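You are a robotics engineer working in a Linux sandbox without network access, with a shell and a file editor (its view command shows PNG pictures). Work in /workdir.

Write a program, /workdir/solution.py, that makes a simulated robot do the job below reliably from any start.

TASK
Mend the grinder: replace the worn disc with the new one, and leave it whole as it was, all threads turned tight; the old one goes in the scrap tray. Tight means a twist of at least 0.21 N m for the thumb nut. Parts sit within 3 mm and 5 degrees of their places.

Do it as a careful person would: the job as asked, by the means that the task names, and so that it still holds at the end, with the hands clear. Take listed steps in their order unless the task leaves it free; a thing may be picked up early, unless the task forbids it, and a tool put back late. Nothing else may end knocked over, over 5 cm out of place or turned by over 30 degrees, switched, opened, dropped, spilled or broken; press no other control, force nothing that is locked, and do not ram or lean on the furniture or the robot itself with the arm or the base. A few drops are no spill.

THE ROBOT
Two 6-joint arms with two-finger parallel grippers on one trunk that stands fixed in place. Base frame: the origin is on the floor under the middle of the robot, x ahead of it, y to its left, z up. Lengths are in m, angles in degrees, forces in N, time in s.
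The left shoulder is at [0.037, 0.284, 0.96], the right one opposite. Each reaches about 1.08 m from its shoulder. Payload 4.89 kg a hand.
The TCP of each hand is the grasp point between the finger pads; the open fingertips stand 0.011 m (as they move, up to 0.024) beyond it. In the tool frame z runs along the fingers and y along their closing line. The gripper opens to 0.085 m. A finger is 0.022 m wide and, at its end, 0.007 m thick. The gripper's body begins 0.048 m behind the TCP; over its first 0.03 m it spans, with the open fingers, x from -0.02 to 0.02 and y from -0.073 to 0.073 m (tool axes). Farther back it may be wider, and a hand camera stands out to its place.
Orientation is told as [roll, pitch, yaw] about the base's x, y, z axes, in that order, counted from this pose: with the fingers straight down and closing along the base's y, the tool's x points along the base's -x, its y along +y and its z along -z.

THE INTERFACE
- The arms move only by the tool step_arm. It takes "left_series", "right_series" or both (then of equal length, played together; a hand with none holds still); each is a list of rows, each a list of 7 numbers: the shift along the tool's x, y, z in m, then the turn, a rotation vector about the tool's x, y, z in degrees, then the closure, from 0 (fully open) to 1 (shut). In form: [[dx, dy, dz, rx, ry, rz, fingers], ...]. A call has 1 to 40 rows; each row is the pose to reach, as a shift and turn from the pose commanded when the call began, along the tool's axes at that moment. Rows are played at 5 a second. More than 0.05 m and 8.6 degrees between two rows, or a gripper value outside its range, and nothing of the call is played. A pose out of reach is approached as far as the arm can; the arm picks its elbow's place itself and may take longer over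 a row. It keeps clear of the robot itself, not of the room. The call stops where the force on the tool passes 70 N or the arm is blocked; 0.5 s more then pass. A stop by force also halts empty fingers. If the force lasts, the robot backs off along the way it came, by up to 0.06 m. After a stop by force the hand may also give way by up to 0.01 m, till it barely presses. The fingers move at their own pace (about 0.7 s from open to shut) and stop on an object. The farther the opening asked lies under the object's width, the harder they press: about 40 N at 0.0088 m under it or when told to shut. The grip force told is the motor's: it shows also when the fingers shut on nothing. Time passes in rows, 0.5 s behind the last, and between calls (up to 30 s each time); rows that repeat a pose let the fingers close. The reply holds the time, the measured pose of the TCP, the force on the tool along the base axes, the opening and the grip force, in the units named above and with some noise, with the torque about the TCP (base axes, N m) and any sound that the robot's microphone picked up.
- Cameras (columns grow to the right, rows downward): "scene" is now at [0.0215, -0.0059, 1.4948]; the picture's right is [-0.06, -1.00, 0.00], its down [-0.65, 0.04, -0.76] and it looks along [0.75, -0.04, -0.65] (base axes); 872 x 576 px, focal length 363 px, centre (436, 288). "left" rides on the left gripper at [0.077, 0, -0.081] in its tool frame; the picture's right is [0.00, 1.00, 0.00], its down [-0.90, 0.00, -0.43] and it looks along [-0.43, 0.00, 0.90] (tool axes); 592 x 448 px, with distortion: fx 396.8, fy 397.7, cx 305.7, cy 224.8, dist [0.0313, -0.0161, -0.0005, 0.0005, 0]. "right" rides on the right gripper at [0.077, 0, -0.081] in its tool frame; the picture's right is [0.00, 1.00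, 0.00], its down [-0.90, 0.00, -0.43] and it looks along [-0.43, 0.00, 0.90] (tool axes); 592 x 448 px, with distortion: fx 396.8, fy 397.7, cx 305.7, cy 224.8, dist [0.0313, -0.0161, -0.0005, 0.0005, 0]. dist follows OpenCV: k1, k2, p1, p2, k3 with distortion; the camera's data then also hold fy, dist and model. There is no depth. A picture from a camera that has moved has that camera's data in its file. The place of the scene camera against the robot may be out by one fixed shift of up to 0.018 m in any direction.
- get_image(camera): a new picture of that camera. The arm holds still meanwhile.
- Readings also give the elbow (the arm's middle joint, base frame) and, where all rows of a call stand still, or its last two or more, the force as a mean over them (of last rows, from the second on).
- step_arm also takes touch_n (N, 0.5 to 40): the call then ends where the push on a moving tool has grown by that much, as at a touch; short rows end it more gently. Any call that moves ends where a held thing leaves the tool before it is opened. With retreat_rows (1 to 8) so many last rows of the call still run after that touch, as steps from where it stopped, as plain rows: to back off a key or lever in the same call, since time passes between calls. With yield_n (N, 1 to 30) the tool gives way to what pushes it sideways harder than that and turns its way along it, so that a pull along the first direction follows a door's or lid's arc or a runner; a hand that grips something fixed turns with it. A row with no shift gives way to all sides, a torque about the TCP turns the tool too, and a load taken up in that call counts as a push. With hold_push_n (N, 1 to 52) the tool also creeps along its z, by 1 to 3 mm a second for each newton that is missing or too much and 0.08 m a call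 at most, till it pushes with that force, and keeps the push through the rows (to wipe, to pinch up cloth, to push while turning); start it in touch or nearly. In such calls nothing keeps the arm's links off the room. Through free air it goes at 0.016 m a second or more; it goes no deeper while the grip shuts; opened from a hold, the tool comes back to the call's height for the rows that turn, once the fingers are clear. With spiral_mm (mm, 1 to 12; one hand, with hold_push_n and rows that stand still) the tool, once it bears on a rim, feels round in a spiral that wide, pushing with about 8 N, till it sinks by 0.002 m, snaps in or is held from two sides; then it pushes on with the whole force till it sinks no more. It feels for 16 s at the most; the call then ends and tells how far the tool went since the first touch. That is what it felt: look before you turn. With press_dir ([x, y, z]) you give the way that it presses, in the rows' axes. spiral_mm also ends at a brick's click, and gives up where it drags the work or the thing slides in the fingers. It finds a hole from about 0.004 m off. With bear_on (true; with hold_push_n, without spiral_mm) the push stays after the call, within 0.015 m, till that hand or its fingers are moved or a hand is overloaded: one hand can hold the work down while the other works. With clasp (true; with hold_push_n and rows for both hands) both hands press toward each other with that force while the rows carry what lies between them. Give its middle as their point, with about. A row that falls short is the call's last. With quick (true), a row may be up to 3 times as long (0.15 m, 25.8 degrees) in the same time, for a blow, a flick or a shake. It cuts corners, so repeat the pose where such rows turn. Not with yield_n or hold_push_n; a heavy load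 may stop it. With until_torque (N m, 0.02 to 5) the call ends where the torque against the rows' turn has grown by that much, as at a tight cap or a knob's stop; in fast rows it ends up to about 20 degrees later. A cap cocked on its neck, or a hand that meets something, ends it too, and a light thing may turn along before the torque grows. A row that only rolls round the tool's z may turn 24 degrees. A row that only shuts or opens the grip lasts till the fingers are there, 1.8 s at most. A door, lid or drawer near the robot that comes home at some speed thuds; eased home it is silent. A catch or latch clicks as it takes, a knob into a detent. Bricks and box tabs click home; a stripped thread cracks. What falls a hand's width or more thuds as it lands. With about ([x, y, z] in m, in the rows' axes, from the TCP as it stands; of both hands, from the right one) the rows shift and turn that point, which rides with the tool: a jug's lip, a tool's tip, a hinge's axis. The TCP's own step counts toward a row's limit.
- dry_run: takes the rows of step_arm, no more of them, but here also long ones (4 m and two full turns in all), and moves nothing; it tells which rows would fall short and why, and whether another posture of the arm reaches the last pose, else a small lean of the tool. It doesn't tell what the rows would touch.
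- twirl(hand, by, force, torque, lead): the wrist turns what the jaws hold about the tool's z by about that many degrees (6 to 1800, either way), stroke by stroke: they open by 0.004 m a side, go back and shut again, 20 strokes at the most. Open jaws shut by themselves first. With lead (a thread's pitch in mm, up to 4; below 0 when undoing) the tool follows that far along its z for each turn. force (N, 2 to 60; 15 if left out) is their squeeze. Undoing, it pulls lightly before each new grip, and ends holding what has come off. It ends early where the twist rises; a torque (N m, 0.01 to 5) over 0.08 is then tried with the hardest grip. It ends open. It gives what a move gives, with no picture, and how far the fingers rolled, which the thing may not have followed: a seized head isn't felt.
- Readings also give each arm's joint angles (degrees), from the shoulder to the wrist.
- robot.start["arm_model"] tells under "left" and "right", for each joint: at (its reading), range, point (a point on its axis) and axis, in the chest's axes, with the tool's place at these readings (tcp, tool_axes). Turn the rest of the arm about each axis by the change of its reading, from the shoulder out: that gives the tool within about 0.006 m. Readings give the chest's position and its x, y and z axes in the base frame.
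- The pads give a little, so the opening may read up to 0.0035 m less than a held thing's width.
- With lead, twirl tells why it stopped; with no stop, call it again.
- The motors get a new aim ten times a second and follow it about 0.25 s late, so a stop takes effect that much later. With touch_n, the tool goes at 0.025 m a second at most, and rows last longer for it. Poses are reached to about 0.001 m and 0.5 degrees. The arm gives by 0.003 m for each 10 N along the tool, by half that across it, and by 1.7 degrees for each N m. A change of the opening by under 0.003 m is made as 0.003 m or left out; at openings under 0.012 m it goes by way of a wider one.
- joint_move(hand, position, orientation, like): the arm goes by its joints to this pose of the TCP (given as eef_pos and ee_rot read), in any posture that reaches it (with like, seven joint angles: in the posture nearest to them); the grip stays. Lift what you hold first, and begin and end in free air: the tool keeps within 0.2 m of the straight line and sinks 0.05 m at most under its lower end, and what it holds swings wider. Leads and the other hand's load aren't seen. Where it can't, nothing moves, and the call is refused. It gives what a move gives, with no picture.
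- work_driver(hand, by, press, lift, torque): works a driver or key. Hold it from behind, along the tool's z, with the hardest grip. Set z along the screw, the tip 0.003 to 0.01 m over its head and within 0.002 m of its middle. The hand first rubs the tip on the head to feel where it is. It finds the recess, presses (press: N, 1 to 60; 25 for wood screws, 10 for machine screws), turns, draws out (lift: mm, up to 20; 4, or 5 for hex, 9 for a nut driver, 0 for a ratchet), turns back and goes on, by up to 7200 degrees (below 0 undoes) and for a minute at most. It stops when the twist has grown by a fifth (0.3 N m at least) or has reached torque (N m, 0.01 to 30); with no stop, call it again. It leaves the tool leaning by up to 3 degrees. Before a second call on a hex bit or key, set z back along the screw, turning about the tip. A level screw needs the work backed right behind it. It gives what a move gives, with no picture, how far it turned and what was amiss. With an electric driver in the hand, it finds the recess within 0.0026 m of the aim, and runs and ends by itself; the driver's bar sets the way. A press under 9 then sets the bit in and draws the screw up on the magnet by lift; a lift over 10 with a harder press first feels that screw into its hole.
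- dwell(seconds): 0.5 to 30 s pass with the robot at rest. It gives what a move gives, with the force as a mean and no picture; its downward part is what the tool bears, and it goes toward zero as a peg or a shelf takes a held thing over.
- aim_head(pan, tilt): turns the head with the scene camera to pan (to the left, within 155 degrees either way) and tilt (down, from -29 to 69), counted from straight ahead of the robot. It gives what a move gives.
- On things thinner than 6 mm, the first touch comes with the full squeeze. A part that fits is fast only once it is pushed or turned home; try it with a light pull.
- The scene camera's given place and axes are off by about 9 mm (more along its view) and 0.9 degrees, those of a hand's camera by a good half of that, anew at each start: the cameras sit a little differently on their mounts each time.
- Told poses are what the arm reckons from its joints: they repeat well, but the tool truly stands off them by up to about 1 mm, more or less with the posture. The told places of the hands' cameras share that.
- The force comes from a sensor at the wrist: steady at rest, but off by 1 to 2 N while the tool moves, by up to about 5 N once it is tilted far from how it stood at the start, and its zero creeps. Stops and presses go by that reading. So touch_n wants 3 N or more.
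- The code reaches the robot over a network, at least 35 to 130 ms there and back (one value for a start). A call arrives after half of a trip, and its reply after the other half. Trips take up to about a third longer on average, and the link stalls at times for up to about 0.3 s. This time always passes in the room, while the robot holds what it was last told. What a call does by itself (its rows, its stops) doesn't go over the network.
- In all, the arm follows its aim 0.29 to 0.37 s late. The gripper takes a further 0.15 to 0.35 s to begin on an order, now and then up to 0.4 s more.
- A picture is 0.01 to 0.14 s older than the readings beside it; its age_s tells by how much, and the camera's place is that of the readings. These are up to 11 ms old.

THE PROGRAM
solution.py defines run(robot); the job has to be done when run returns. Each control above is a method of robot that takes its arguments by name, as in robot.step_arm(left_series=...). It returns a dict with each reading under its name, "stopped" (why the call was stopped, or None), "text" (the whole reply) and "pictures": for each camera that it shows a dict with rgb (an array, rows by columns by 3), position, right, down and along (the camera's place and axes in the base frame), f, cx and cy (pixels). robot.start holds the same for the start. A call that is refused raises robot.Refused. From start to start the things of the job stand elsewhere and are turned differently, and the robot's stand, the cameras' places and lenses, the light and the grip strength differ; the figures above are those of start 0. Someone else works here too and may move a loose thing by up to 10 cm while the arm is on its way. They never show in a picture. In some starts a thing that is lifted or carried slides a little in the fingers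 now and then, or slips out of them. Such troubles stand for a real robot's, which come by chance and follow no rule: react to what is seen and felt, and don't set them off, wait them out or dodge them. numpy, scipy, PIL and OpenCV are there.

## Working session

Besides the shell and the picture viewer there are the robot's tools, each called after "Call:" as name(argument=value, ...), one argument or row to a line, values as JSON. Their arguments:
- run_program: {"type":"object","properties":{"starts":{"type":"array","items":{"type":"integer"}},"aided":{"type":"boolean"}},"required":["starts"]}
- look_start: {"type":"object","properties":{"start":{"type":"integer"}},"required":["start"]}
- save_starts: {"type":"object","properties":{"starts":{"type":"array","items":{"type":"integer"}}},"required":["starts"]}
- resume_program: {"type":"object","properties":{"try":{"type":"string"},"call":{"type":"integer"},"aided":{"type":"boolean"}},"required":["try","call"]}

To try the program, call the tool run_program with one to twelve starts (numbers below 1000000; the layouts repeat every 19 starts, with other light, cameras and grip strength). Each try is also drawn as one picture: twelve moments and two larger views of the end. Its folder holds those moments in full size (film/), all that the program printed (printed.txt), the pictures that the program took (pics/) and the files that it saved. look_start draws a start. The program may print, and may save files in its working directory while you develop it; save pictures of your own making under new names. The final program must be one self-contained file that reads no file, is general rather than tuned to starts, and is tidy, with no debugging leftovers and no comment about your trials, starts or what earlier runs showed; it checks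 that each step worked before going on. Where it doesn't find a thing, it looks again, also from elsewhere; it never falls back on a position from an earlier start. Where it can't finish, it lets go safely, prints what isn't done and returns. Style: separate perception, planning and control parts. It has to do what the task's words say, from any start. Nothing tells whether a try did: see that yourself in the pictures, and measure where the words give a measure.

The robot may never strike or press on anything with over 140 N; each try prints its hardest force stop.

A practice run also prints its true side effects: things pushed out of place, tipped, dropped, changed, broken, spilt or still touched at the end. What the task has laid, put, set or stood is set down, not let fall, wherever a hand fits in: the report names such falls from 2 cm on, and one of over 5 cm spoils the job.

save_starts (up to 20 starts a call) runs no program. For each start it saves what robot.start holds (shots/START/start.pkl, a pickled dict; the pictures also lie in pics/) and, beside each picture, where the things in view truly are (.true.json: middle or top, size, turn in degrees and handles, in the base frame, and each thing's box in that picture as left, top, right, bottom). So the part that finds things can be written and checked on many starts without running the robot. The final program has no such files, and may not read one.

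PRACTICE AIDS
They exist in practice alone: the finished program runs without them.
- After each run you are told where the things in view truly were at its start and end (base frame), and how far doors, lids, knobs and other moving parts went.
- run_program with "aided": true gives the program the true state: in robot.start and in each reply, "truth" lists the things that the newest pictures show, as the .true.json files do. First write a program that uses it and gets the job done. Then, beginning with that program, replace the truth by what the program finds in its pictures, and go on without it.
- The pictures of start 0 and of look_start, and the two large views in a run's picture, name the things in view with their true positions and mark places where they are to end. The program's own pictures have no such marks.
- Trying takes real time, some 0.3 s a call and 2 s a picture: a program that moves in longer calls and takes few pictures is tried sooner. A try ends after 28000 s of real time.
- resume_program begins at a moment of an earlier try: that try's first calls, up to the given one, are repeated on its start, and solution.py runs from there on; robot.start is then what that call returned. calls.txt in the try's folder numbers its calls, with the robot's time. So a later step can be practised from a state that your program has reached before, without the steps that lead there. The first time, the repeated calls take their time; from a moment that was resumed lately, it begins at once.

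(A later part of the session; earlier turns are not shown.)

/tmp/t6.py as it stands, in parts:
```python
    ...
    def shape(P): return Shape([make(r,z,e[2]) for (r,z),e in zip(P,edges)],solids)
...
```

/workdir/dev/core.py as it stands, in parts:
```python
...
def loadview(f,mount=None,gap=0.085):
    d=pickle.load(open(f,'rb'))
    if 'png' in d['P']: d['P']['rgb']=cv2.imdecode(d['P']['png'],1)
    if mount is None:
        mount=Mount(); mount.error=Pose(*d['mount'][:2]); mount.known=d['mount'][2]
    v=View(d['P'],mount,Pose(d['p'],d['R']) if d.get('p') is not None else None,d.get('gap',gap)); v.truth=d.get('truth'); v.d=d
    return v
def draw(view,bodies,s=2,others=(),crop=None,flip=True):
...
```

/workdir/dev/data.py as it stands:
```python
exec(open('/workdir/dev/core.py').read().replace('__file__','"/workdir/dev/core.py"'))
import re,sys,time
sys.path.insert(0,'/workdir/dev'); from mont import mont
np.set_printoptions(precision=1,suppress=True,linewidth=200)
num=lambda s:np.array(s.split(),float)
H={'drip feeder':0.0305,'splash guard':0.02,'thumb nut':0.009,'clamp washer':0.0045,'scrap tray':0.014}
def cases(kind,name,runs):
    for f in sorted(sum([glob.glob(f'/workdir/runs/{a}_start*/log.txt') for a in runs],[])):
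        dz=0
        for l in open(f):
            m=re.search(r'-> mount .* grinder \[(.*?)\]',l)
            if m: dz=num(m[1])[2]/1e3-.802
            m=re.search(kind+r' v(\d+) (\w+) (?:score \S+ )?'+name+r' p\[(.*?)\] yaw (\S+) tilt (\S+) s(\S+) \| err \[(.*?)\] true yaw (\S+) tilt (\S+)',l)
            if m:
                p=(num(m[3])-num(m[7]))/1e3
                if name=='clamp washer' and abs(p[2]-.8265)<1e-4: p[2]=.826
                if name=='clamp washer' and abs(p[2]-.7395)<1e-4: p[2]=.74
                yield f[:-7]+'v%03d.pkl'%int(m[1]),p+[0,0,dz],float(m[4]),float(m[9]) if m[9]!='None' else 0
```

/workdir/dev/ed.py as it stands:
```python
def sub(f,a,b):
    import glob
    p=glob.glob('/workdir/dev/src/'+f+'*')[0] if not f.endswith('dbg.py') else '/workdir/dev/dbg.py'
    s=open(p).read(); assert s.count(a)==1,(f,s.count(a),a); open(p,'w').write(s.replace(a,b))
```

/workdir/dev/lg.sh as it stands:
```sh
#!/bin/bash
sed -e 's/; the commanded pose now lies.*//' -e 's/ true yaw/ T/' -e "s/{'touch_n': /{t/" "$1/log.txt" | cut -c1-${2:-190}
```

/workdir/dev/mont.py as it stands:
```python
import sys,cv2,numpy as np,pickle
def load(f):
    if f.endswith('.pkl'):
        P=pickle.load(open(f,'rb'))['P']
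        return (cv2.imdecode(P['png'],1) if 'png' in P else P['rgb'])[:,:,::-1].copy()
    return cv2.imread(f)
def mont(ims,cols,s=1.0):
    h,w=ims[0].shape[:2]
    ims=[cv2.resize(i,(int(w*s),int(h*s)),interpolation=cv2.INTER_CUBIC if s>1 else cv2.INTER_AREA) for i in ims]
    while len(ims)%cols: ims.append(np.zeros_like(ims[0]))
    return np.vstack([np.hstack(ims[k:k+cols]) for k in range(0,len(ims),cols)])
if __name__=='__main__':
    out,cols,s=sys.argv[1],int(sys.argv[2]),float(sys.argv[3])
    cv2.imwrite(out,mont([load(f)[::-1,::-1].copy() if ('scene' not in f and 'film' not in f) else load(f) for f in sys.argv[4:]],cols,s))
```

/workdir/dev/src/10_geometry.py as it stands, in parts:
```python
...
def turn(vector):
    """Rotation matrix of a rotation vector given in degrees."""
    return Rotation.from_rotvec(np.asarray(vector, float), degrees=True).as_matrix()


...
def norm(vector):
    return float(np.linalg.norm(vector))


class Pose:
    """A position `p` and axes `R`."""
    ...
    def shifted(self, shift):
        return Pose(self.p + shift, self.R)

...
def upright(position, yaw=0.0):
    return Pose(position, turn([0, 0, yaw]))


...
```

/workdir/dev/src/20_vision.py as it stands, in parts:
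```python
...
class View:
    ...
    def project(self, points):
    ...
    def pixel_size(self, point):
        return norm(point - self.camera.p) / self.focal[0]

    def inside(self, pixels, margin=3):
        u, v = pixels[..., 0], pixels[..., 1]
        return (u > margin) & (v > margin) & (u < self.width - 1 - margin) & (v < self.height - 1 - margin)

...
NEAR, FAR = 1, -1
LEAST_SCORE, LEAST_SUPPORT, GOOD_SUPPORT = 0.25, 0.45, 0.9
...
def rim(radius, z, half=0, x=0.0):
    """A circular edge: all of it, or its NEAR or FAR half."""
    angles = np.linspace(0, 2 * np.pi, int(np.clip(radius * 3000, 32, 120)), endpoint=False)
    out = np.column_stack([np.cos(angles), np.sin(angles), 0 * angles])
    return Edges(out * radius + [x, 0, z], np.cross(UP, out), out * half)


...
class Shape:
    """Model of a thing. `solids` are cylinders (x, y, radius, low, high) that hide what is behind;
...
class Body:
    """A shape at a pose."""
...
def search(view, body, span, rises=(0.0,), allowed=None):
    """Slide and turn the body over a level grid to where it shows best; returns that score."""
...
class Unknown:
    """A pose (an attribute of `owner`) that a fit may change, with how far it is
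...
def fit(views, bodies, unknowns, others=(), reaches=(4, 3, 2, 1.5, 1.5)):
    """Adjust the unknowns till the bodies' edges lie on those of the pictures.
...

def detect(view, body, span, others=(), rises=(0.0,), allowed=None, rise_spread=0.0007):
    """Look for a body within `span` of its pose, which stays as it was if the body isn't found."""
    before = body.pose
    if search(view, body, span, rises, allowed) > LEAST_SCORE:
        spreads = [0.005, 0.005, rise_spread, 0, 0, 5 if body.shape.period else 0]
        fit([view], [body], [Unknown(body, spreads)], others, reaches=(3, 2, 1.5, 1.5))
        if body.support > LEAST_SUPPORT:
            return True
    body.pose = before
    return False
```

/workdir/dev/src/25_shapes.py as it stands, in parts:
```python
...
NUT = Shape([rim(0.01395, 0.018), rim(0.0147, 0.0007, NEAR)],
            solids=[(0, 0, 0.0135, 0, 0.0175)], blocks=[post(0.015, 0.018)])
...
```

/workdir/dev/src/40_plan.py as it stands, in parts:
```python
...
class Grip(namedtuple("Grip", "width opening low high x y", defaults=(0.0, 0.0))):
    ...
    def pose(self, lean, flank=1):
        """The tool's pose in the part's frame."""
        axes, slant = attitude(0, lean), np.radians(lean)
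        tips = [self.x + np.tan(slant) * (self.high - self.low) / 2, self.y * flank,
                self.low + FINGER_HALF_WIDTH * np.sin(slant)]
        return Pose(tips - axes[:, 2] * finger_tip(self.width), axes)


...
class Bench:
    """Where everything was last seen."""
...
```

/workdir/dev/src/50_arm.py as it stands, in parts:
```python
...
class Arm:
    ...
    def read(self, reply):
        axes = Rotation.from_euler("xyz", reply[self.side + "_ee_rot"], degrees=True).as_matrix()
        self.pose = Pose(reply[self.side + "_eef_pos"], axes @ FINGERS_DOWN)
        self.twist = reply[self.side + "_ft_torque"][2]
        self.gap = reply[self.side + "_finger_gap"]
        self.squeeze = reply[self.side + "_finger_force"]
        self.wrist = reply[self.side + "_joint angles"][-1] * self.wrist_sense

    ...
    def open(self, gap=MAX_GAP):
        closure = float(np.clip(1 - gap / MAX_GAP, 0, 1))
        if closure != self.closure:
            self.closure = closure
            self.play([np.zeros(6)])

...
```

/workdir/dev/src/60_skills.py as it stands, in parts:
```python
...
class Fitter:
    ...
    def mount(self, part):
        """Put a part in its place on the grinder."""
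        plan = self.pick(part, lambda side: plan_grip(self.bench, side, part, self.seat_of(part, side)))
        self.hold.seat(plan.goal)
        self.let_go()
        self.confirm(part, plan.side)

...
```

View /tmp/a1.png

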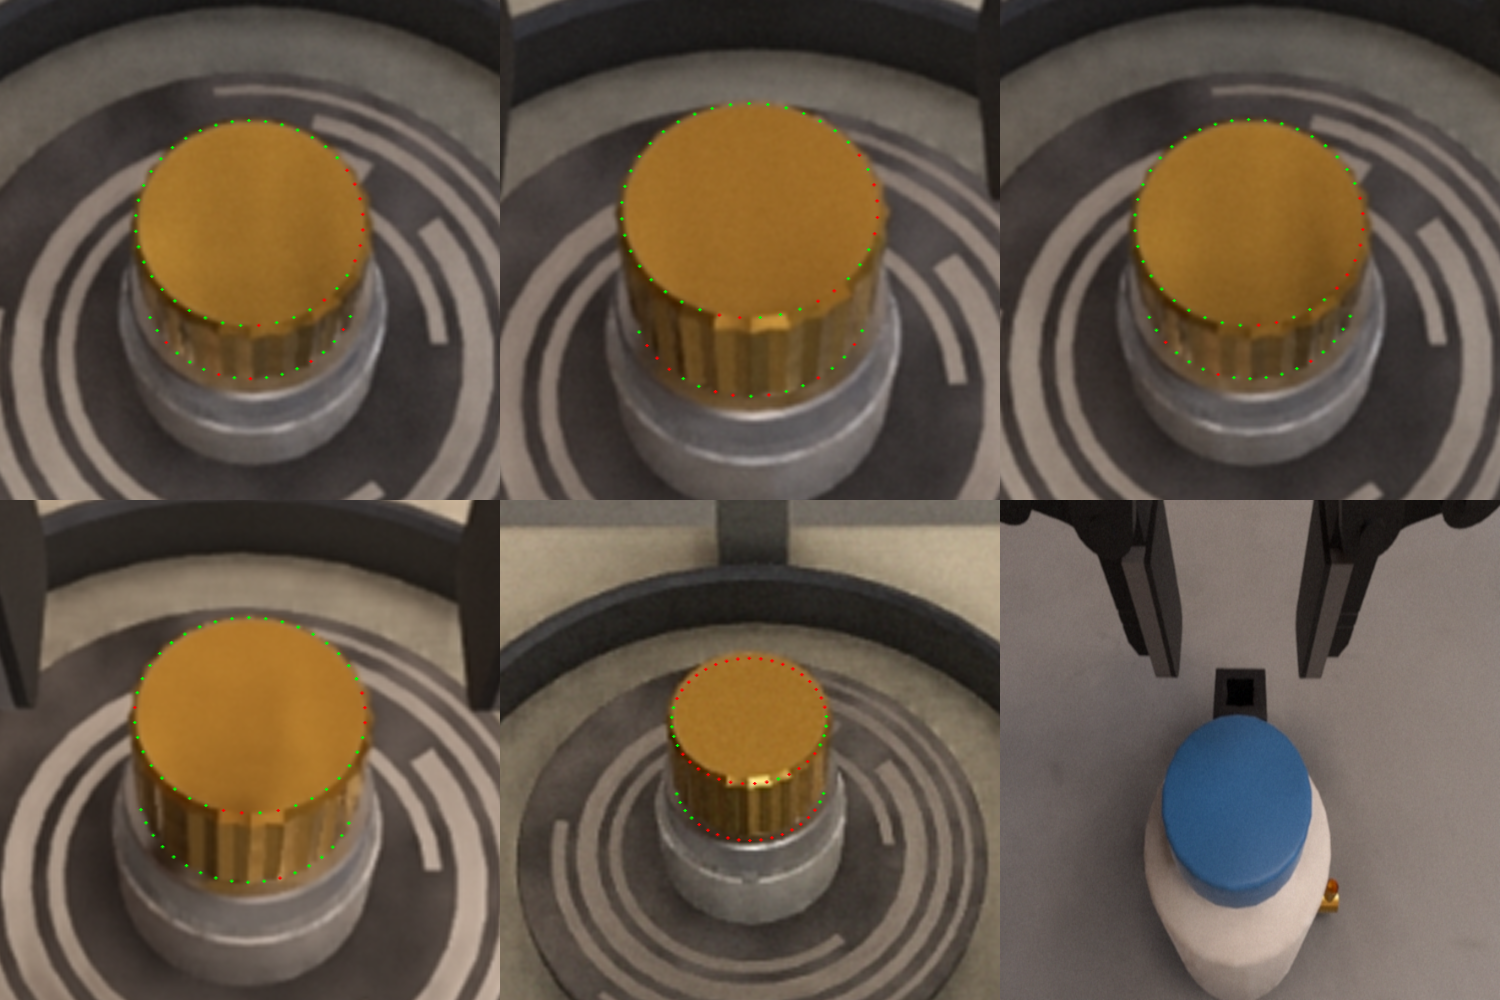

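```bash
cd /workdir && cat > /tmp/a2.py <<'E'
exec(open('/workdir/dev/data.py').read())
ims=[]
for run,n,span,rs in [('021_start12',35,.003,.0002),('021_start12',36,.025,.0007),('021_start10',35,.003,.0002),('021_start11',35,.025,.0007),('021_start11',34,.025,.0007),('021_start12',34,.025,.0007)]:
    v=loadview(f'/workdir/runs/{run}/v{n:03d}.pkl')
    t={t['name']:t for t in v.truth}
    p=np.array(t['thumb nut']['centre'])-[0,0,.009]
    b=Body(NUT,Pose(p))
    s=search(v,b,span); p1=b.pose.p-p
    fit([v],[b],[Unknown(b,[.005,.005,rs,0,0,0])],(),reaches=(3,2,1.5,1.5))
    print(run,n,'score %.2f'%s,p1*1e3,(b.pose.p-p)*1e3,'%.2f'%b.support,v.pixel_size(p)*1e3)
    ims.append(draw(v,[b],s=3,crop=500))
cv2.imwrite('/tmp/a1.png',np.vstack([np.hstack(ims[:3]),np.hstack(ims[3:])]))
E
python3 /tmp/a2.py; dev/lg.sh runs/021_start11 200 | grep -n -A8 -m1 "park thumb"
```

```text
021_start12 35 score 0.62 [-1.1 -0.6  0. ] [-1.7 -1.1  0. ] 0.40 0.3694393802760751
021_start12 36 score 0.64 [-1.2 -0.6  0. ] [-1.2 -0.9  0. ] 0.40 0.40813718848837954
021_start10 35 score 0.65 [ 0.  -0.6  0. ] [-0.  -0.1  0. ] 0.90 0.40489753346062074
021_start11 35 score 0.70 [0. 0. 0.] [-0.8 -0.6  0. ] 0.50 0.5902527125731596
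021_start11 34 score 0.61 [ 0.  -0.6  0. ] [ 0.5 -0.2  0.4] 0.91 0.4231859523023986
021_start12 34 score 0.64 [-0.6 -0.6  0. ] [-0.1 -0.2  0.2] 0.81 0.40942392052088117
35: 193.2 #92 park thumb nut
36- 193.2 #92 pick thumb nut 
37- 196.9 #94   detect v34 False score 0.63 thumb nut p[800.2 -50.1 836. ] yaw -0.1 tilt 0.0 s0.35 | err [ 0.2 -0.1  1. ] T -90.0 tilt 0 0.2s
38- 196.9 #94 hunt thumb nut
39- 199.7 #96   detect v35 False score 0.34 thumb nut p[800.2 -50.1 741. ] yaw -0.1 tilt 0.0 s0.29 | err [  0.2  -0.1 -94. ] T -90.0 tilt 0 0.8s
40- 204.0 #98   detect v36 True score 0.54 thumb nut p[ 718.3 -100.2  741. ] yaw -0.1 tilt 0.0 s0.51 | err [-81.7 -50.2 -94. ] T -90.0 tilt 0 0.9s
41- 208.3 #100   detect v37 False score 0.29 thumb nut p[ 718.3 -100.2  741. ] yaw -0.1 tilt 0.0 s0.35 | err [-81.7 -50.2 -94. ] T -90.0 tilt 0 0.1s
42- 208.3 #100 hunt thumb nut
43- 211.2 #102   detect v38 True score 0.43 thumb nut p[718.6 -98.9 741. ] yaw -0.1 tilt 0.0 s0.58 | err [-81.4 -48.9 -94. ] T -90.0 tilt 0 0.8s
```

View /tmp/a1.png

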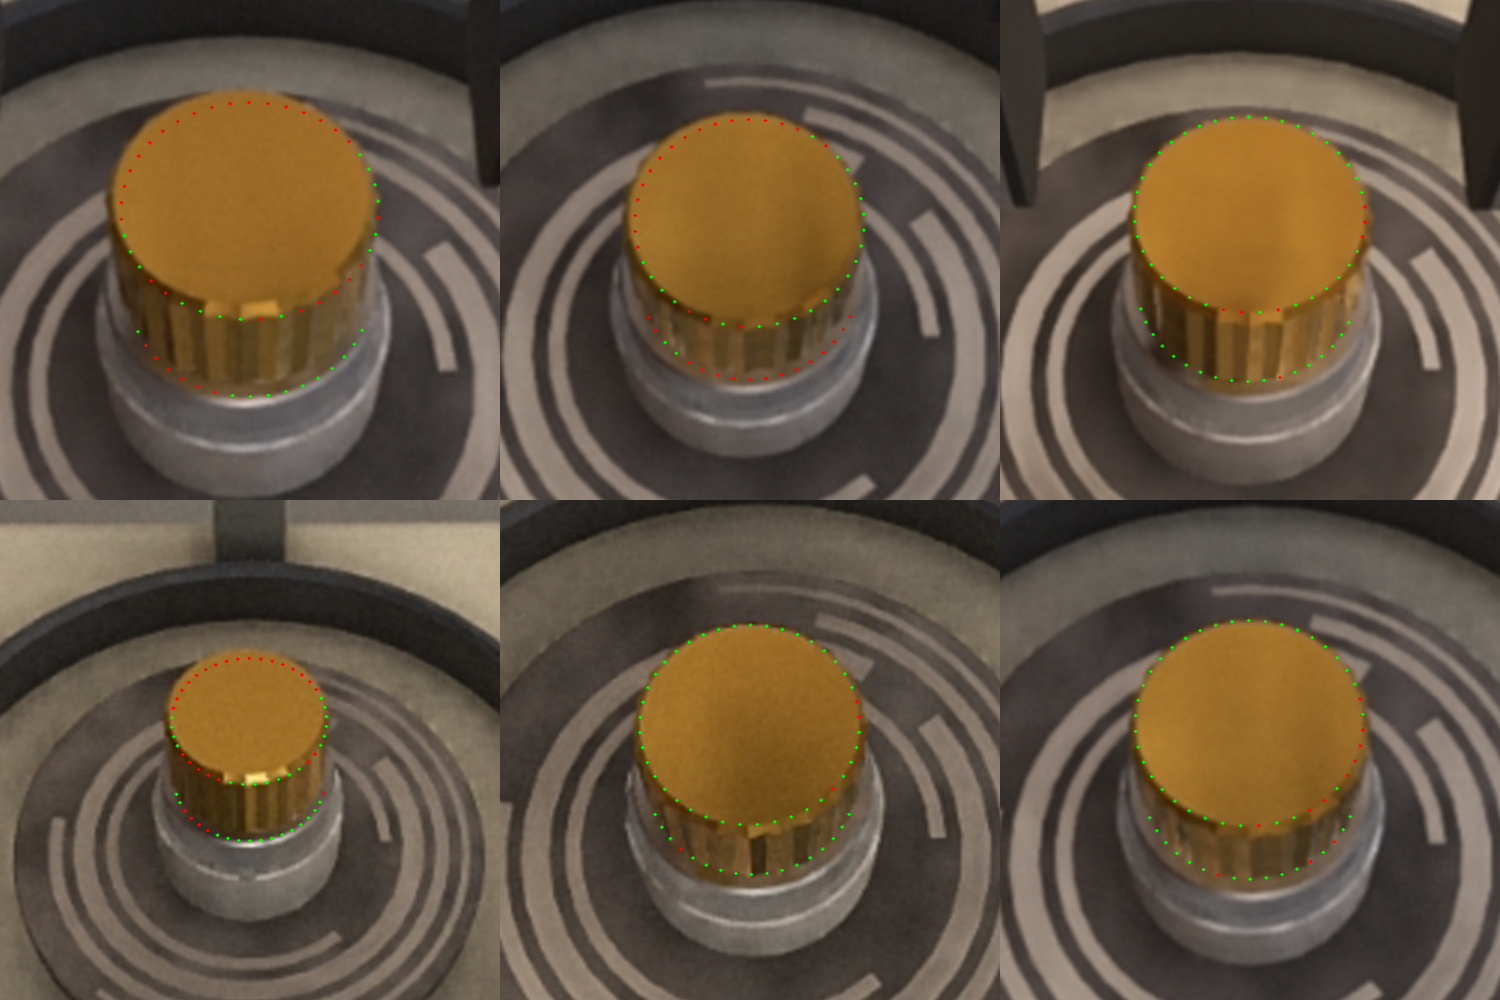

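```bash
cd /workdir && for d in runs/019_* runs/02[01]_*; do dev/lg.sh $d 170 | grep -B2 "left the tool" | sed "s|^|${d:5} |" | cut -c1-170; done; echo; grep -h -c "" runs/021*/printed.txt | tr '\n' ' '; grep -H "Trying\|Stopped" runs/02[01]*/printed.txt | sed 's|runs/||; s|/printed.txt||' | sort | uniq -c | cut -c1-150
```

```text
020_start6  412.4 #220   -> left lean 0 yaw 0 goal [800.1  -0.2 801.2] yaw 0
020_start6  412.4 #220 seat [800.1  -0.2 801.2]
020_start6  414.0 #221    . left [841.7 150.7 847.2] gap 0.0077 F [-0.6, -0.4, -0.3] {} row 5 (left hand): the held thing left the tool; the commanded pose is now the mea
020_start6 --
020_start6  727.2 #364   -> high 8.2
020_start6  733.2 #365    . right [798.1  -0.6 855.5] gap 0.0329 F [0.1, 0.7, 0.9] {'hold_push_n': 6, 'spiral_mm': 4} row 5 (right hand): it sank and bears again, or is h
020_start6  740.4 #366    . right [797.7   4.9 861.6] gap 0.0171 F [-1.1, -0.2, 1.0] {'hold_push_n': 6, 'spiral_mm': 4} row 5 (right hand): the held thing left the tool; 
020_start7  515.6 #260 pick clamp washer 
020_start7  517.9 #262   detect v69 True score 0.57 clamp washer p[ 799.5 -100.   829.4] yaw 0.1 tilt 0.0 s0.68 | err [-0.5  0.   2.9] T -86.0 tilt 0 0.2s
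020_start7  523.6 #265    . right [799.7 -99.8 859.2] gap 0.0076 F [-0.6, -0.3, 1.4] {} row 1 (right hand): the held thing left the tool; the commanded pose is now the me
021_start16   83.6 #42   held v18 True drip feeder p[846.1  -0.8 859.6] yaw 0.3 tilt 1.7 s0.85 | err [-0.3 -0.7  0.7] T -90.0 tilt 2 change [0.3 0.1 0. ] [-0.1  0.1  0. ]
021_start16   87.0 #43   -> right lean 15 yaw 0 goal [ 728.8 -500.7  741.2] yaw -0
021_start16   93.1 #44    . right [ 776.9 -501.4  809. ] gap 0.0 F [0.9, 0.7, -0.7] {} row 28 (right hand): the held thing left the tool; the commanded pose is now the me
021_start16 --
021_start16  524.7 #253   -> left lean 0 yaw 360 goal [800.3  -0.9 803.2] yaw -0
021_start16  524.7 #253 seat [800.3  -0.9 803.2]
021_start16  526.1 #254    . left [750.2 205.1 806.9] gap 0.0 F [-1.2, -0.5, 0.7] {} row 5 (left hand): the held thing left the tool; the commanded pose is now the measur
021_start16 --
021_start16  546.2 #271   -> left lean 0 yaw 360 goal [800.3  -0.9 803.2] yaw -0
021_start16  546.2 #271 seat [800.3  -0.9 803.2]
021_start16  548.0 #272    . left [763.  160.4 835.5] gap 0.0031 F [-1.0, -0.1, 0.2] {} row 7 (left hand): the held thing left the tool; the commanded pose is now the mea

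3 5 7 2 2 2 5 2 4 2 3 7       1 020_start1:Stopped: a thing can't be made out from close by. Not done: put the clamp washer on; screw the thumb nut tight; put the splash guar
      2 020_start1:Trying again: a thing can't be made out from close by.
      1 020_start1:Trying again: the clamp washer doesn't sit in its place.
      1 020_start1:Trying again: the clamp washer isn't in the fingers.
      2 020_start1:Trying again: the clamp washer won't go home.
      1 020_start3:Stopped: the clamp washer isn't in the fingers. Not done: put the clamp washer on; screw the thumb nut tight; put the splash guard 
      1 020_start3:Trying again: the clamp washer doesn't sit in its place.
      4 020_start3:Trying again: the clamp washer isn't in the fingers.
      1 020_start3:Trying again: the clamp washer won't go home.
      1 020_start4:Stopped: the clamp washer isn't in the fingers. Not done: put the clamp washer on; screw the thumb nut tight; put the splash guard 
      1 020_start4:Trying again: the clamp washer doesn't sit in its place.
      4 020_start4:Trying again: the clamp washer isn't in the fingers.
      1 020_start4:Trying again: the clamp washer won't go home.
      1 020_start5:Stopped: the new disc isn't in the fingers. Not done: put the new disc on; put the clamp washer on; screw the thumb nut tight; put 
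      6 020_start5:Trying again: the new disc isn't in the fingers.
      1 020_start6:Stopped: the clamp washer isn't in the fingers. Not done: put the clamp washer on; screw the thumb nut tight; put the splash guard 
      1 020_start6:Trying again: the clamp washer doesn't sit in its place.
      4 020_start6:Trying again: the clamp washer isn't in the fingers.
      1 020_start6:Trying again: the clamp washer won't go home.
      1 020_start6:Trying again: the left arm was stopped on its way.
      1 020_start6:Trying again: the new disc isn't in the fingers.
      1 020_start7:Stopped: the clamp washer isn't in the fingers. Not done: put the clamp washer on; screw the thumb nut tight; put the splash guard 
      1 020_start7:Trying again: the clamp washer doesn't sit in its place.
      5 020_start7:Trying again: the clamp washer isn't in the fingers.
      1 021_start10:Trying again: the thumb nut has been moved.
      1 021_start11:Stopped: the thumb nut is nowhere to be found. Not done: take the thumb nut off; take the clamp washer off; lay the worn disc in t
      4 021_start11:Trying again: a thing can't be made out from close by.
      1 021_start12:Stopped: the right arm was stopped on its way. Not done: take the thumb nut off; take the clamp washer off; lay the worn disc in t
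      2 021_start12:Trying again: a thing can't be made out from close by.
      3 021_start12:Trying again: the right arm was stopped on its way.
      1 021_start12:Trying again: the thumb nut has been moved.
      2 021_start16:Trying again: the left arm was stopped on its way.
      1 021_start16:Trying again: the right arm was stopped on its way.
      2 021_start5:Trying again: the drip feeder has been moved.
      1 021_start8:Trying again: the drip feeder has been moved.
      1 021_start9:Stopped: there is no room for the splash guard. Not done: take the splash guard off; measure the spindle; take the thumb nut off; t
      6 021_start9:Trying again: there is no room for the splash guard.
```

```bash
cd /workdir && dev/lg.sh runs/021_start9 330 | sed -n 8,48p | grep -v "TRUTH right"
```

```text
  63.0 #34 park drip feeder
  63.0 #34 pick drip feeder 
  72.0 #36   detect v16 True score 0.79 drip feeder p[845.6   0.6 858.8] yaw -0.2 tilt 2.0 s0.98 | err [-1.   0.5 -0. ] T -90.0 tilt 2 0.2s
  76.3 #39   detect v17 True score 0.67 drip feeder p[845.3   1.  858.7] yaw -0.3 tilt 2.0 s0.81 | err [-1.2  0.9 -0.2] T -90.0 tilt 2 0.4s
  80.8 #42   held v18 True drip feeder p[845.6   1.2 858.5] yaw -0.2 tilt 1.8 s0.79 | err [-0.9  1.2 -0.4] T -90.0 tilt 2 change [ 0.   0.5 -0.3] [ 0.1  0.3 -0. ] 1.3s
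  84.5 #43   -> right lean 15 yaw 360 goal [ 727.8 -479.9  740.4] yaw -0
  90.7 #45   held v19 True drip feeder p[ 729.  -479.9  763.7] yaw -0.3 tilt 5.8 s0.73 | err [-0.6  1.7  0.1] T -91.0 tilt 6 change [  2.1   0.6 -13.6] [-1.3 -6.  -0.1] 1.3s
  93.5 #46 lower [ 727.8 -479.9  740.4]
  94.5 #47    . right [ 777.8 -482.9  792.6] gap 0.0203 F [0.3, 0.4, 0.1] {t4.0} row 2 (right hand): touch
  94.5 #47   -> high 10.2
  98.2 #50   held v20 True drip feeder p[ 823.1 -561.2  792.3] yaw -0.1 tilt 14.6 s0.73 | err [-0.3  0.9 -0.1] T -90.0 tilt 15 change [-3.8 -0.5 14.4] [-0.4 14.6  0.4] 1.2s
 101.1 #51 lower [ 827.4 -560.4  740.4]
 102.8 #52    . right [ 873.4 -562.6  781. ] gap 0.0203 F [0.5, -0.2, 0.8] {t4.0} row 5 (right hand): touch
 102.8 #52   -> high -0.3
 107.9 #56   detect v21 True score 0.75 drip feeder p[ 827.9 -561.2  740.1] yaw -0.9 tilt 0.0 s0.95 | err [-0.7  0.5 -0.4] T -91.0 tilt 0 0.2s
 107.9 #56 park splash guard
 107.9 #56 pick splash guard 
 115.7 #58   detect v22 True score 0.70 splash guard p[799.5   0.5 801.6] yaw 0.0 tilt 0.0 s0.92 | err [-0.5  0.5 -0.4] T -90.0 tilt 0 0.1s
 119.3 #61   detect v23 True score 0.61 splash guard p[799.5   0.5 801.8] yaw 0.0 tilt 0.0 s0.82 | err [-0.5  0.5 -0.2] T -90.0 tilt 0 0.1s
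 122.9 #64   held v24 True splash guard p[798.6   1.1 802.1] yaw -0.2 tilt 0.4 s0.91 | err [-0.5  0.2  0.1] T -91.0 tilt 0 change [-0.2  0.6  0.5] [-0.4 -0.4 -0. ] 0.0s
 126.0 #65   -> right lean 0 yaw 360 goal [ 717.8 -479.9  740.4] yaw 0
 132.3 #67   held v25 True splash guard p[ 717.6 -479.7  775.8] yaw -0.2 tilt 0.3 s0.92 | err [-0.4  0.2  0.8] T -91.0 tilt 1 change [-0.1  0.2 -0.1] [0.3 0.1 0. ] 0.0s
 133.8 #68 lower [ 717.8 -479.9  740.4]
 134.8 #69    . right [ 721.  -435.4  816.2] gap 0.0052 F [1.4, 0.8, 7.3] {t4.0} row 3 (right hand): touch
 134.8 #69   -> high 24.8
 136.5 #70   MISHAP in park there is no room for the splash guard
 136.5 #71    TRUTH scene new disc [787, 216, 752] y-92.0 t0; clamp washer [800, 0, 831] y-90.0 t0; splash guard [719, -481, 805] y-90.0 t0; drip feeder [848, -567, 771] y-91.0 t0; thumb nut [800, 0, 844] y-90.0 t0; worn disc [800, 0, 814] y-90.0 t0; scrap tray [734, -436, 754] y-111.0 t0; leaflet [1034, -382, 873] y-85.0 t0
 136.5 #72 free_hand
 138.3 #73    . right [ 718.7 -435.9  819. ] gap 0.0049 F [-0.4, 0.5, 1.0] {t4.0} row 6 (right hand): touch
 142.2 #76 park splash guard
 142.2 #76 pick splash guard 
 144.6 #78   detect v26 True score 0.72 splash guard p[ 718.9 -480.6  767.9] yaw 0.2 tilt 0.3 s0.97 | err [-0.2  0.4 -0.1] T -90.0 tilt 0 0.1s
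 147.1 #80   detect v27 True score 0.70 splash guard p[ 719.  -480.5  768.1] yaw 0.2 tilt 0.3 s0.99 | err [-0.1  0.5  0.1] T -90.0 tilt 0 0.1s
 150.7 #83   held v28 True splash guard p[ 719.  -480.6  768.4] yaw 0.2 tilt 0.2 s0.97 | err [-0.1  1.5  0.4] T -90.0 tilt 0 change [-0.3  0.4  0.5] [ 0.1  0.2 -0. ] 0.0s
 151.9 #84   -> right lean 0 yaw 360 goal [ 717.8 -479.9  740.4] yaw 0
 153.3 #86   held v29 True splash guard p[ 718.1 -479.8  775.8] yaw 0.2 tilt 0.3 s0.96 | err [-0.   1.2  0.8] T -90.0 tilt 0 change [-0.   0.  -0.1] [-0.  0.  0.] 0.0s
 154.8 #87 lower [ 717.8 -479.9  740.4]
 155.9 #88    . right [ 719.1 -526.5  815.7] gap 0.0049 F [-1.7, 1.1, 5.1] {t4.0} row 3 (right hand): touch
 155.9 #88   -> high 23.8
 157.5 #89   MISHAP in park there is no room for the splash guard
```

```bash
cd /workdir && cat > /tmp/a3.py <<'E'
import pickle,glob,numpy as np,sys
for d in sorted(glob.glob('/workdir/runs/02[01]_start*'),key=lambda s:(s[:18],int(s.split('start')[-1]))):
    last={};out=[]
    for f in sorted(glob.glob(d+'/v*.pkl')):
        for t in pickle.load(open(f,'rb'))['truth']:
            if t['name'] in('scrap tray',):
                c=np.array(t['centre'])
                if t['name'] not in last or np.linalg.norm(c-last[t['name']])>0.005: out.append('%s %s y%s'%(f[-8:-4],(c*1e3).round().astype(int)[:2].tolist(),t['yaw']))
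                last[t['name']]=c
    T={t['name']:t for t in pickle.load(open(d+'/v001.pkl','rb'))['truth']}
    print(d[14:],'grinder',(np.array(T['splash guard']['centre'])*1e3).round()[:2],'new',(np.array(T['new disc']['centre'])*1e3).round()[:2],'tray',out, 'leaflet',(np.array(T['leaflet']['centre'])*1e3).round()[:2] if 'leaflet' in T else None)
E
python3 /tmp/a3.py; python3 dev/mont.py /tmp/m.png 2 1 runs/021_start9/v019.pkl runs/021_start9/v025.pkl runs/021_start12/v019.pkl runs/021_start12/v024.pkl
```

```text
020_start1 grinder [850. 100.] new [852. 293.] tray ['v002 [866, -145] y-100.0'] leaflet None
020_start3 grinder [800.  50.] new [787. 329.] tray ['v002 [713, -196] y-81.0'] leaflet None
020_start4 grinder [800.   0.] new [824. 189.] tray ['v002 [867, -197] y-83.0'] leaflet None
020_start5 grinder [800.   0.] new [865. 210.] tray ['v002 [783, -276] y-69.0'] leaflet None
020_start6 grinder [800.   0.] new [860. 219.] tray ['v002 [761, -218] y-81.0'] leaflet None
020_start7 grinder [ 800. -100.] new [807. 124.] tray ['v002 [843, -335] y-76.0'] leaflet None
021_start5 grinder [800.   0.] new [865. 210.] tray ['v002 [783, -276] y-69.0'] leaflet None
021_start6 grinder [800.   0.] new [860. 219.] tray ['v002 [761, -218] y-81.0'] leaflet None
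021_start8 grinder [800.  50.] new [693. 308.] tray ['v002 [892, -159] y-63.0'] leaflet None
021_start9 grinder [800.   0.] new [787. 216.] tray ['v002 [787, -262] y-110.0', 'v019 [738, -432] y-111.0'] leaflet None
021_start10 grinder [800.   0.] new [829. 187.] tray ['v002 [773, -220] y-77.0'] leaflet None
021_start11 grinder [800. -50.] new [849. 294.] tray ['v002 [852, -322] y-105.0'] leaflet None
021_start12 grinder [800. -50.] new [761. 145.] tray ['v002 [744, -246] y-89.0'] leaflet None
021_start13 grinder [800. 100.] new [786. 321.] tray ['v002 [734, -144] y-82.0'] leaflet None
021_start14 grinder [800.   0.] new [803. 165.] tray ['v002 [837, -269] y-89.0'] leaflet None
021_start15 grinder [800. -50.] new [822. 213.] tray ['v002 [790, -296] y-83.0'] leaflet None
021_start16 grinder [800.   0.] new [738. 263.] tray ['v002 [829, -279] y-75.0'] leaflet None
021_start17 grinder [800. 100.] new [948. 338.] tray ['v002 [747, -131] y-101.0'] leaflet None
```

View /tmp/m.png

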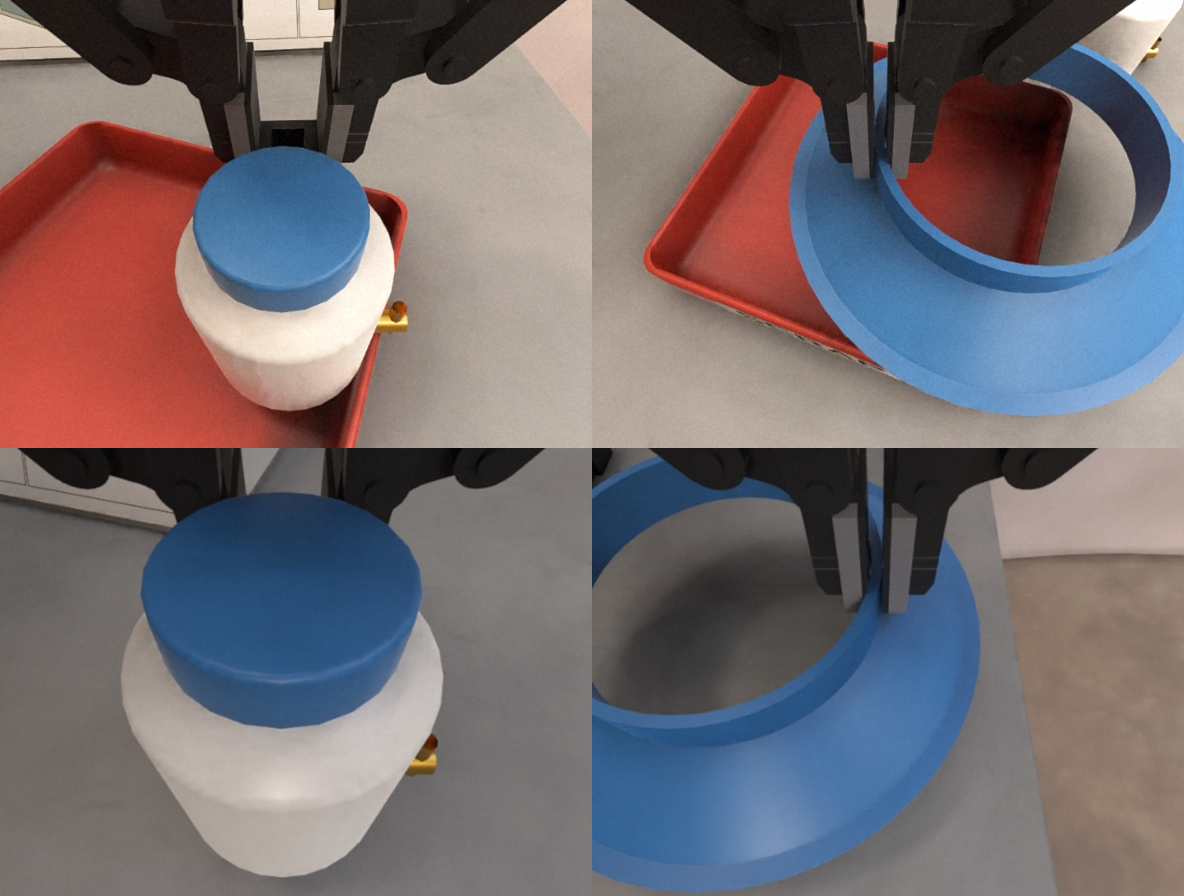

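```bash
cd /workdir && for d in runs/021_*; do echo -n "${d:9} "; grep -h "twist" $d/log.txt | awk '{printf "%s ", $NF}' | awk '{n=NF; s=n>14?n-13:1; printf "(%d) ",n; for(i=s;i<=n;i++) printf "%s ",$i}'; grep -h regrip $d/log.txt | tail -1 | awk '{printf "zero %s", $NF}'; echo; done; dev/lg.sh runs/021_start13 200 | sed -n '/screw_on/,/mount splash/p' | grep -v twist | cut -c1-170
```

```text
start10 (1) 0.43 zero 0.01
start11 
start12 
start13 (3) 0.31 0.32 0.41 zero 0.0
start14 (1) 0.59 zero -0.01
start15 (1) 0.39 zero 0.0
start16 (1) 0.48 zero -0.01
start17 (8) 0.14 0.13 0.2 0.24 0.21 0.25 0.32 0.45 zero 0.02
start5 (1) 0.48 zero 0.01
start6 (1) 0.51 zero -0.01
start8 (3) 0.29 0.34 0.38 zero 0.02
start9 
 441.3 #234 screw_on
 441.3 #234 pick thumb nut 
 446.8 #236   detect v69 True score 0.79 thumb nut p[691.2 440.6 739.3] yaw -0.2 tilt 0.0 s1.00 | err [ 0.2  0.6 -0.7] T -77.0 tilt 0 0.1s
 450.1 #239   detect v70 True score 0.77 thumb nut p[691.1 440.6 739.3] yaw -0.2 tilt 0.0 s1.00 | err [ 0.1  0.6 -0.7] T -77.0 tilt 0 0.1s
 453.9 #242   held v71 True thumb nut p[691.4 440.7 739.5] yaw -0.3 tilt 0.0 s0.98 | err [ 0.4 -0.3 -0.5] T -77.0 tilt 0 change [0.1 0.1 0.1] [-0.  -0.1  0. ] 0.0s
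 455.1 #243   -> left lean 0 yaw 360 goal [799.8 100.  842.9] yaw 90
 455.1 #243 seat [799.8 100.  842.9]
 460.0 #245   held v72 True thumb nut p[800.3 100.  860.1] yaw 89.8 tilt 0.3 s0.98 | err [0.3 0.1 0.1] T 13.0 tilt 0 change [-0.1 -0.  -0.1] [-0.   0.4 -0. ] 0.0s
 461.6 #246 lower [799.8 100.  842.9]
 463.5 #247    . left [799.7 100.  868.8] gap 0.0296 F [0.3, -0.2, 0.6] {t4.0} row 6 (left hand): touch
 463.5 #247   -> high -0.7
 463.5 #247   -> thumb nut p[799.6 100.2 842.2] yaw 89.8 tilt 0.2 s0.98 | err [ -0.4   0.2 -17.8] T 13.0 tilt 0
 471.9 #249    . left [799.7 100.  867.8] gap 0.0296 F [-0.1, 0.3, -1.7] {t6.0} row 3 (left hand): touch
 479.5 #254   regrip thumb nut p[799.7  99.9 841.3] yaw 130.3 tilt 0.2 s0.97 | err [-0.3 -0.1 -0.7] T 134.0 tilt 0 zero -0.02
 490.6 #260   regrip thumb nut p[799.8 100.  840.2] yaw 130.2 tilt 0.0 s0.95 | err [-0.2  0.  -0.8] T -154.0 tilt 0 zero -0.01
 501.2 #266   regrip thumb nut p[799.7 100.3 839.5] yaw 130.0 tilt 0.1 s0.92 | err [-0.3  0.3 -0.5] T -82.0 tilt 0 zero 0.0
 512.3 #272   regrip thumb nut p[799.7 100.3 838.3] yaw 130.1 tilt 0.2 s1.00 | err [-0.3  0.3 -0.7] T -10.0 tilt 0 zero 0.0
 522.8 #278   regrip thumb nut p[799.9 100.  837.4] yaw 130.0 tilt 0.1 s1.00 | err [-0.1 -0.  -0.6] T 62.0 tilt 0 zero 0.0
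 534.4 #284   regrip thumb nut p[799.6 100.  836.4] yaw 130.3 tilt 0.3 s0.98 | err [-0.4 -0.  -0.6] T 134.0 tilt 0 zero -0.01
 545.9 #290   regrip thumb nut p[799.9 100.3 835.3] yaw 130.3 tilt 0.1 s0.90 | err [-0.1  0.2 -0.7] T -154.0 tilt 0 zero 0.01
 548.4 #291    . left [800.2  99.9 861.5] gap 0.0296 F [0.0, 0.5, -1.0] {'until_torque': 0.12} row 10 (left hand): the torque grew by the amount asked; the commanded pose
 548.4 #291 tighten
 554.5 #296   regrip thumb nut p[800.1 100.1 834.6] yaw 46.0 tilt 0.0 s0.97 | err [ 0.1  0.1 -0.4] T 16.0 tilt 0 zero 0.0
 563.1 #304   detect v81 True score 0.70 thumb nut p[799.7 100.1 834.5] yaw -0.3 tilt 0.0 s0.85 | err [-0.3  0.1 -0.5] T 16.0 tilt 0 0.1s
 563.1 #304 mount splash guard
```

```bash
cd /workdir && cat > /tmp/a4.py <<'E'
exec(open('/workdir/dev/data.py').read())
sol=dict(solids=[(0,0,0.0135,0,0.0175)])
models={'A':NUT,
'B':Shape([rim(0.0147,0.0172,FAR),rim(0.01395,0.018,NEAR),rim(0.0147,0.0007,NEAR)],**sol),
'B2':Shape([rim(0.0145,0.0175,FAR),rim(0.0141,0.018,NEAR),rim(0.0147,0.0007,NEAR)],**sol),
'C':Shape([rim(0.0143,0.0177),rim(0.0147,0.0007,NEAR)],**sol),
}
C=[]
for f,p,yaw,tilt in cases('detect','thumb nut',['020','021']):
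    v=loadview(f)
    px=v.project(p+[0,0,.009])
    if v.inside(px,60) and v.pixel_size(p)<0.0005: C.append((f,v,p))
print(len(C))
rng=np.random.default_rng(0)
for k,m in models.items():
  for multi in (0,1):
    R=[]
    for f,v,p in C:
        b=Body(m,Pose(p+[*rng.uniform(-.001,.001,2),0])); s=search(v,b,0.004); st=b.pose; best=None
        for d in [(0,0),(1,0),(-1,0),(0,1),(0,-1)][:5 if multi else 1]:
            b.pose=st.shifted(np.array([*d,0])*0.001)
            fit([v],[b],[Unknown(b,[.005,.005,.0005,0,0,0])],(),reaches=(3,2,1.5,1.5))
            if best is None or b.support>best[0]+.02: best=b.support,b.pose
            if best[0]>.9: break
        R.append([*(best[1].p-p)*1e3,best[0],s,p[2]>.8])
    R=np.array(R)
    for on in (0,1):
        r=R[R[:,5]==on]
        print(k,multi,'spindle' if on else 'table  ',len(r),'mean',np.round(r[:,:3].mean(0),2).tolist(),'sd',np.round(r[:,:3].std(0),2).tolist(),'supp %.2f min %.2f score min %.2f'%(r[:,3].mean(),r[:,3].min(),r[:,4].min()))
E
python3 /tmp/a4.py
```

```text
72
A 0 table   33 mean [-0.02, 0.06, 0.03] sd [0.44, 0.34, 0.11] supp 0.96 min 0.83 score min 0.69
A 0 spindle 39 mean [-0.11, -0.18, 0.05] sd [0.47, 0.32, 0.07] supp 0.81 min 0.40 score min 0.58
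A 1 table   33 mean [-0.02, 0.06, 0.03] sd [0.44, 0.34, 0.11] supp 0.96 min 0.83 score min 0.68
A 1 spindle 39 mean [0.03, -0.1, 0.06] sd [0.27, 0.2, 0.07] supp 0.86 min 0.74 score min 0.58
B 0 table   33 mean [-0.04, 0.01, -0.16] sd [0.42, 0.36, 0.05] supp 0.86 min 0.61 score min 0.69
B 0 spindle 39 mean [-0.28, -0.23, -0.12] sd [0.55, 0.29, 0.07] supp 0.79 min 0.38 score min 0.59
B 1 table   33 mean [-0.04, 0.01, -0.16] sd [0.43, 0.36, 0.05] supp 0.86 min 0.61 score min 0.69
B 1 spindle 39 mean [-0.05, -0.15, -0.14] sd [0.29, 0.21, 0.04] supp 0.87 min 0.64 score min 0.60
B2 0 table   33 mean [0.02, -0.12, -0.18] sd [0.45, 0.35, 0.06] supp 0.85 min 0.59 score min 0.68
B2 0 spindle 39 mean [-0.11, -0.26, -0.12] sd [0.44, 0.25, 0.06] supp 0.80 min 0.32 score min 0.60
B2 1 table   33 mean [0.02, -0.07, -0.18] sd [0.44, 0.39, 0.06] supp 0.87 min 0.64 score min 0.67
B2 1 spindle 39 mean [0.03, -0.23, -0.14] sd [0.3, 0.23, 0.05] supp 0.86 min 0.63 score min 0.60
C 0 table   33 mean [-0.01, -0.09, -0.15] sd [0.44, 0.32, 0.05] supp 0.75 min 0.58 score min 0.68
C 0 spindle 39 mean [-0.0, -0.29, -0.06] sd [0.34, 0.23, 0.04] supp 0.74 min 0.60 score min 0.59
C 1 table   33 mean [-0.02, -0.08, -0.14] sd [0.46, 0.36, 0.05] supp 0.77 min 0.62 score min 0.69
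C 1 spindle 39 mean [0.02, -0.29, -0.06] sd [0.35, 0.24, 0.04] supp 0.76 min 0.62 score min 0.58
```

```bash
cd /workdir && python3 - <<'E'
import sys; sys.path.insert(0,'dev')
from ed import sub
sub('20','''def detect(view, body, span, others=(), rises=(0.0,), allowed=None, rise_spread=0.0007):
    """Look for a body within `span` of its pose, which stays as it was if the body isn't found."""
    before = body.pose
    if search(view, body, span, rises, allowed) > LEAST_SCORE:
        spreads = [0.005, 0.005, rise_spread, 0, 0, 5 if body.shape.period else 0]
        fit([view], [body], [Unknown(body, spreads)], others, reaches=(3, 2, 1.5, 1.5))
        if body.support > LEAST_SUPPORT:
            return True
    body.pose = before
    return False
''','''def best_fit(views, body, starts, spreads, others=(), reaches=(3, 2, 1.5, 1.5)):
    """Fit a body from one start after the other till it fits well, and keep the best fit."""
    best = None
    for body.pose in starts:
        fit(views, [body], [Unknown(body, spreads)], others, reaches)
        if best is None or body.support > best[0] + 0.03:
            best = body.support, body.pose
        if best[0] > GOOD_SUPPORT:
            break
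    body.support, body.pose = best


def around(pose):
    """The pose, and four others a chamfer's width beside it."""
    return [pose.shifted([x / 1000, y / 1000, 0]) for x, y in ((0, 0), (1, 0), (-1, 0), (0, 1), (0, -1))]


def detect(view, body, span, others=(), rises=(0.0,), allowed=None, rise_spread=0.0007):
    """Look for a body within `span` of its pose, which stays as it was if the body isn't found."""
    before, body.support = body.pose, 0.0
    if search(view, body, span, rises, allowed) > LEAST_SCORE:
        spreads = [0.005, 0.005, rise_spread, 0, 0, 5 if body.shape.period else 0]
        best_fit([view], body, around(body.pose), spreads, others)
    if body.support < LEAST_SUPPORT:
        body.pose = before
    return body.support >= LEAST_SUPPORT
''')
E
cat > /tmp/a5.py <<'E'
exec(open('/workdir/dev/data.py').read())
rng=np.random.default_rng(0)
B=Bench()
for part in (B.feeder,B.guard,B.washer,B.worn,B.new):
    R=[]
    for f,p,yaw,tilt in cases('detect',part.name,['021']):
        v=loadview(f)
        if v.tool is None or not v.mount.known: continue
        px=v.project(p+[0,0,.009])
        if not v.inside(px,20) or v.pixel_size(p)>0.00065: continue
        part.pose=upright(p+[*rng.uniform(-.001,.001,2),0],yaw)*Pose(R=turn([0,-tilt,0]))
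        s=search(v,Body(part.shape,part.pose),0.004)
        t=time.time(); ok=detect(v,part,0.004,rise_spread=0.0005); t=time.time()-t
        R.append([*(part.pose.p-p)*1e3,part.support,s,t,v.gap<0.08 and v.tool.p[2]-p[2]<part.height+0.045])
        if part.support<0.7: print('  ',f[14:],part.name,np.round(R[-1],2).tolist())
    R=np.array(R)
    for on in (0,1):
        r=R[R[:,6]==on]
        if len(r): print(part.name,'pregrasp' if on else 'look',len(r),'mean',np.round(r[:,:3].mean(0),2).tolist(),'sd',np.round(r[:,:3].std(0),2).tolist(),'supp %.2f min %.2f score min %.2f t %.1f'%(r[:,3].mean(),r[:,3].min(),r[:,4].min(),r[:,5].mean()))
E
python3 /tmp/a5.py
```

```text
   021_start5/v017.pkl drip feeder [0.14, -0.36, 0.0, 0.43, 0.54, 0.35, 1.0]
   021_start5/v019.pkl drip feeder [-0.22, 0.78, 0.0, 0.42, 0.5, 0.34, 1.0]
   021_start5/v021.pkl drip feeder [-0.83, 0.67, 0.0, 0.44, 0.53, 0.34, 1.0]
drip feeder look 15 mean [0.53, -0.25, -0.01] sd [0.79, 0.34, 0.17] supp 0.95 min 0.92 score min 0.69 t 0.1
drip feeder pregrasp 25 mean [-0.58, -0.09, -0.26] sd [0.46, 0.6, 0.21] supp 0.84 min 0.42 score min 0.50 t 0.3
splash guard look 17 mean [-0.21, -0.18, -0.02] sd [0.27, 0.54, 0.75] supp 0.97 min 0.92 score min 0.62 t 0.0
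splash guard pregrasp 26 mean [-0.13, 0.0, 0.22] sd [0.43, 0.71, 0.58] supp 0.92 min 0.84 score min 0.45 t 0.0
   021_start10/v070.pkl clamp washer [0.2, -0.14, -0.06, 0.67, 0.61, 0.03, 0.0]
   021_start17/v068.pkl clamp washer [0.2, -0.41, -0.02, 0.69, 0.63, 0.03, 0.0]
   021_start8/v047.pkl clamp washer [0.31, -0.34, -0.06, 0.7, 0.46, 0.03, 0.0]
clamp washer look 36 mean [0.08, -0.04, -0.11] sd [0.34, 0.32, 0.09] supp 0.77 min 0.67 score min 0.45 t 0.0
clamp washer pregrasp 18 mean [0.27, -0.08, -0.12] sd [0.34, 0.29, 0.14] supp 0.80 min 0.72 score min 0.45 t 0.0
worn disc look 18 mean [-0.09, -0.04, 0.08] sd [0.52, 0.29, 0.12] supp 0.91 min 0.77 score min 0.58 t 0.0
worn disc pregrasp 9 mean [-0.25, -0.04, 0.27] sd [0.37, 0.2, 0.1] supp 0.86 min 0.80 score min 0.56 t 0.0
new disc look 22 mean [0.19, -0.23, 0.32] sd [0.34, 0.49, 0.57] supp 0.94 min 0.85 score min 0.74 t 0.0
new disc pregrasp 11 mean [0.09, -0.1, 0.58] sd [0.36, 0.39, 0.67] supp 0.96 min 0.91 score min 0.73 t 0.0
```

```bash
cd /workdir && cat > /tmp/a6.py <<'E'
exec(open('/workdir/dev/data.py').read())
B=Bench(); part=B.feeder; ims=[]
for f,p,yaw,tilt in cases('detect',part.name,['021']):
    if f.endswith(('start5/v017.pkl','start8/v088.pkl','start6/v017.pkl','start5/v016.pkl')):
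        v=loadview(f); part.pose=upright(p,yaw)*Pose(R=turn([0,-tilt,0]))
        best_fit([v],part,around(part.pose),[.005,.005,.002,1,2,5]); print(f,part.support,(part.pose.p-p)*1e3,part.pose.tilt,tilt,v.d['mount'][0]*1e3)
        ims.append(draw(v,[part],s=2,crop=600))
cv2.imwrite('/tmp/a1.png',mont(ims,2))
E
python3 /tmp/a6.py
```

```text
/workdir/runs/021_start5/v016.pkl 0.967741935483871 [ 0.5 -0.   1.9] 1.847184987719205 2.0 [4.3 2.  4.7]
/workdir/runs/021_start5/v017.pkl 0.8764044943820225 [0.4 0.6 1.8] 2.3274861344304347 2.0 [4.3 2.  4.7]
/workdir/runs/021_start6/v017.pkl 0.9537037037037037 [-1.1 -0.1 -0.8] 2.003033362209502 2.0 [ 2.3  1.6 -8.6]
/workdir/runs/021_start8/v088.pkl 0.8613861386138614 [-0.2 -0.6 -0.5] 0.25686076949081754 0.0 [-1.1 -1.9 10.5]
```

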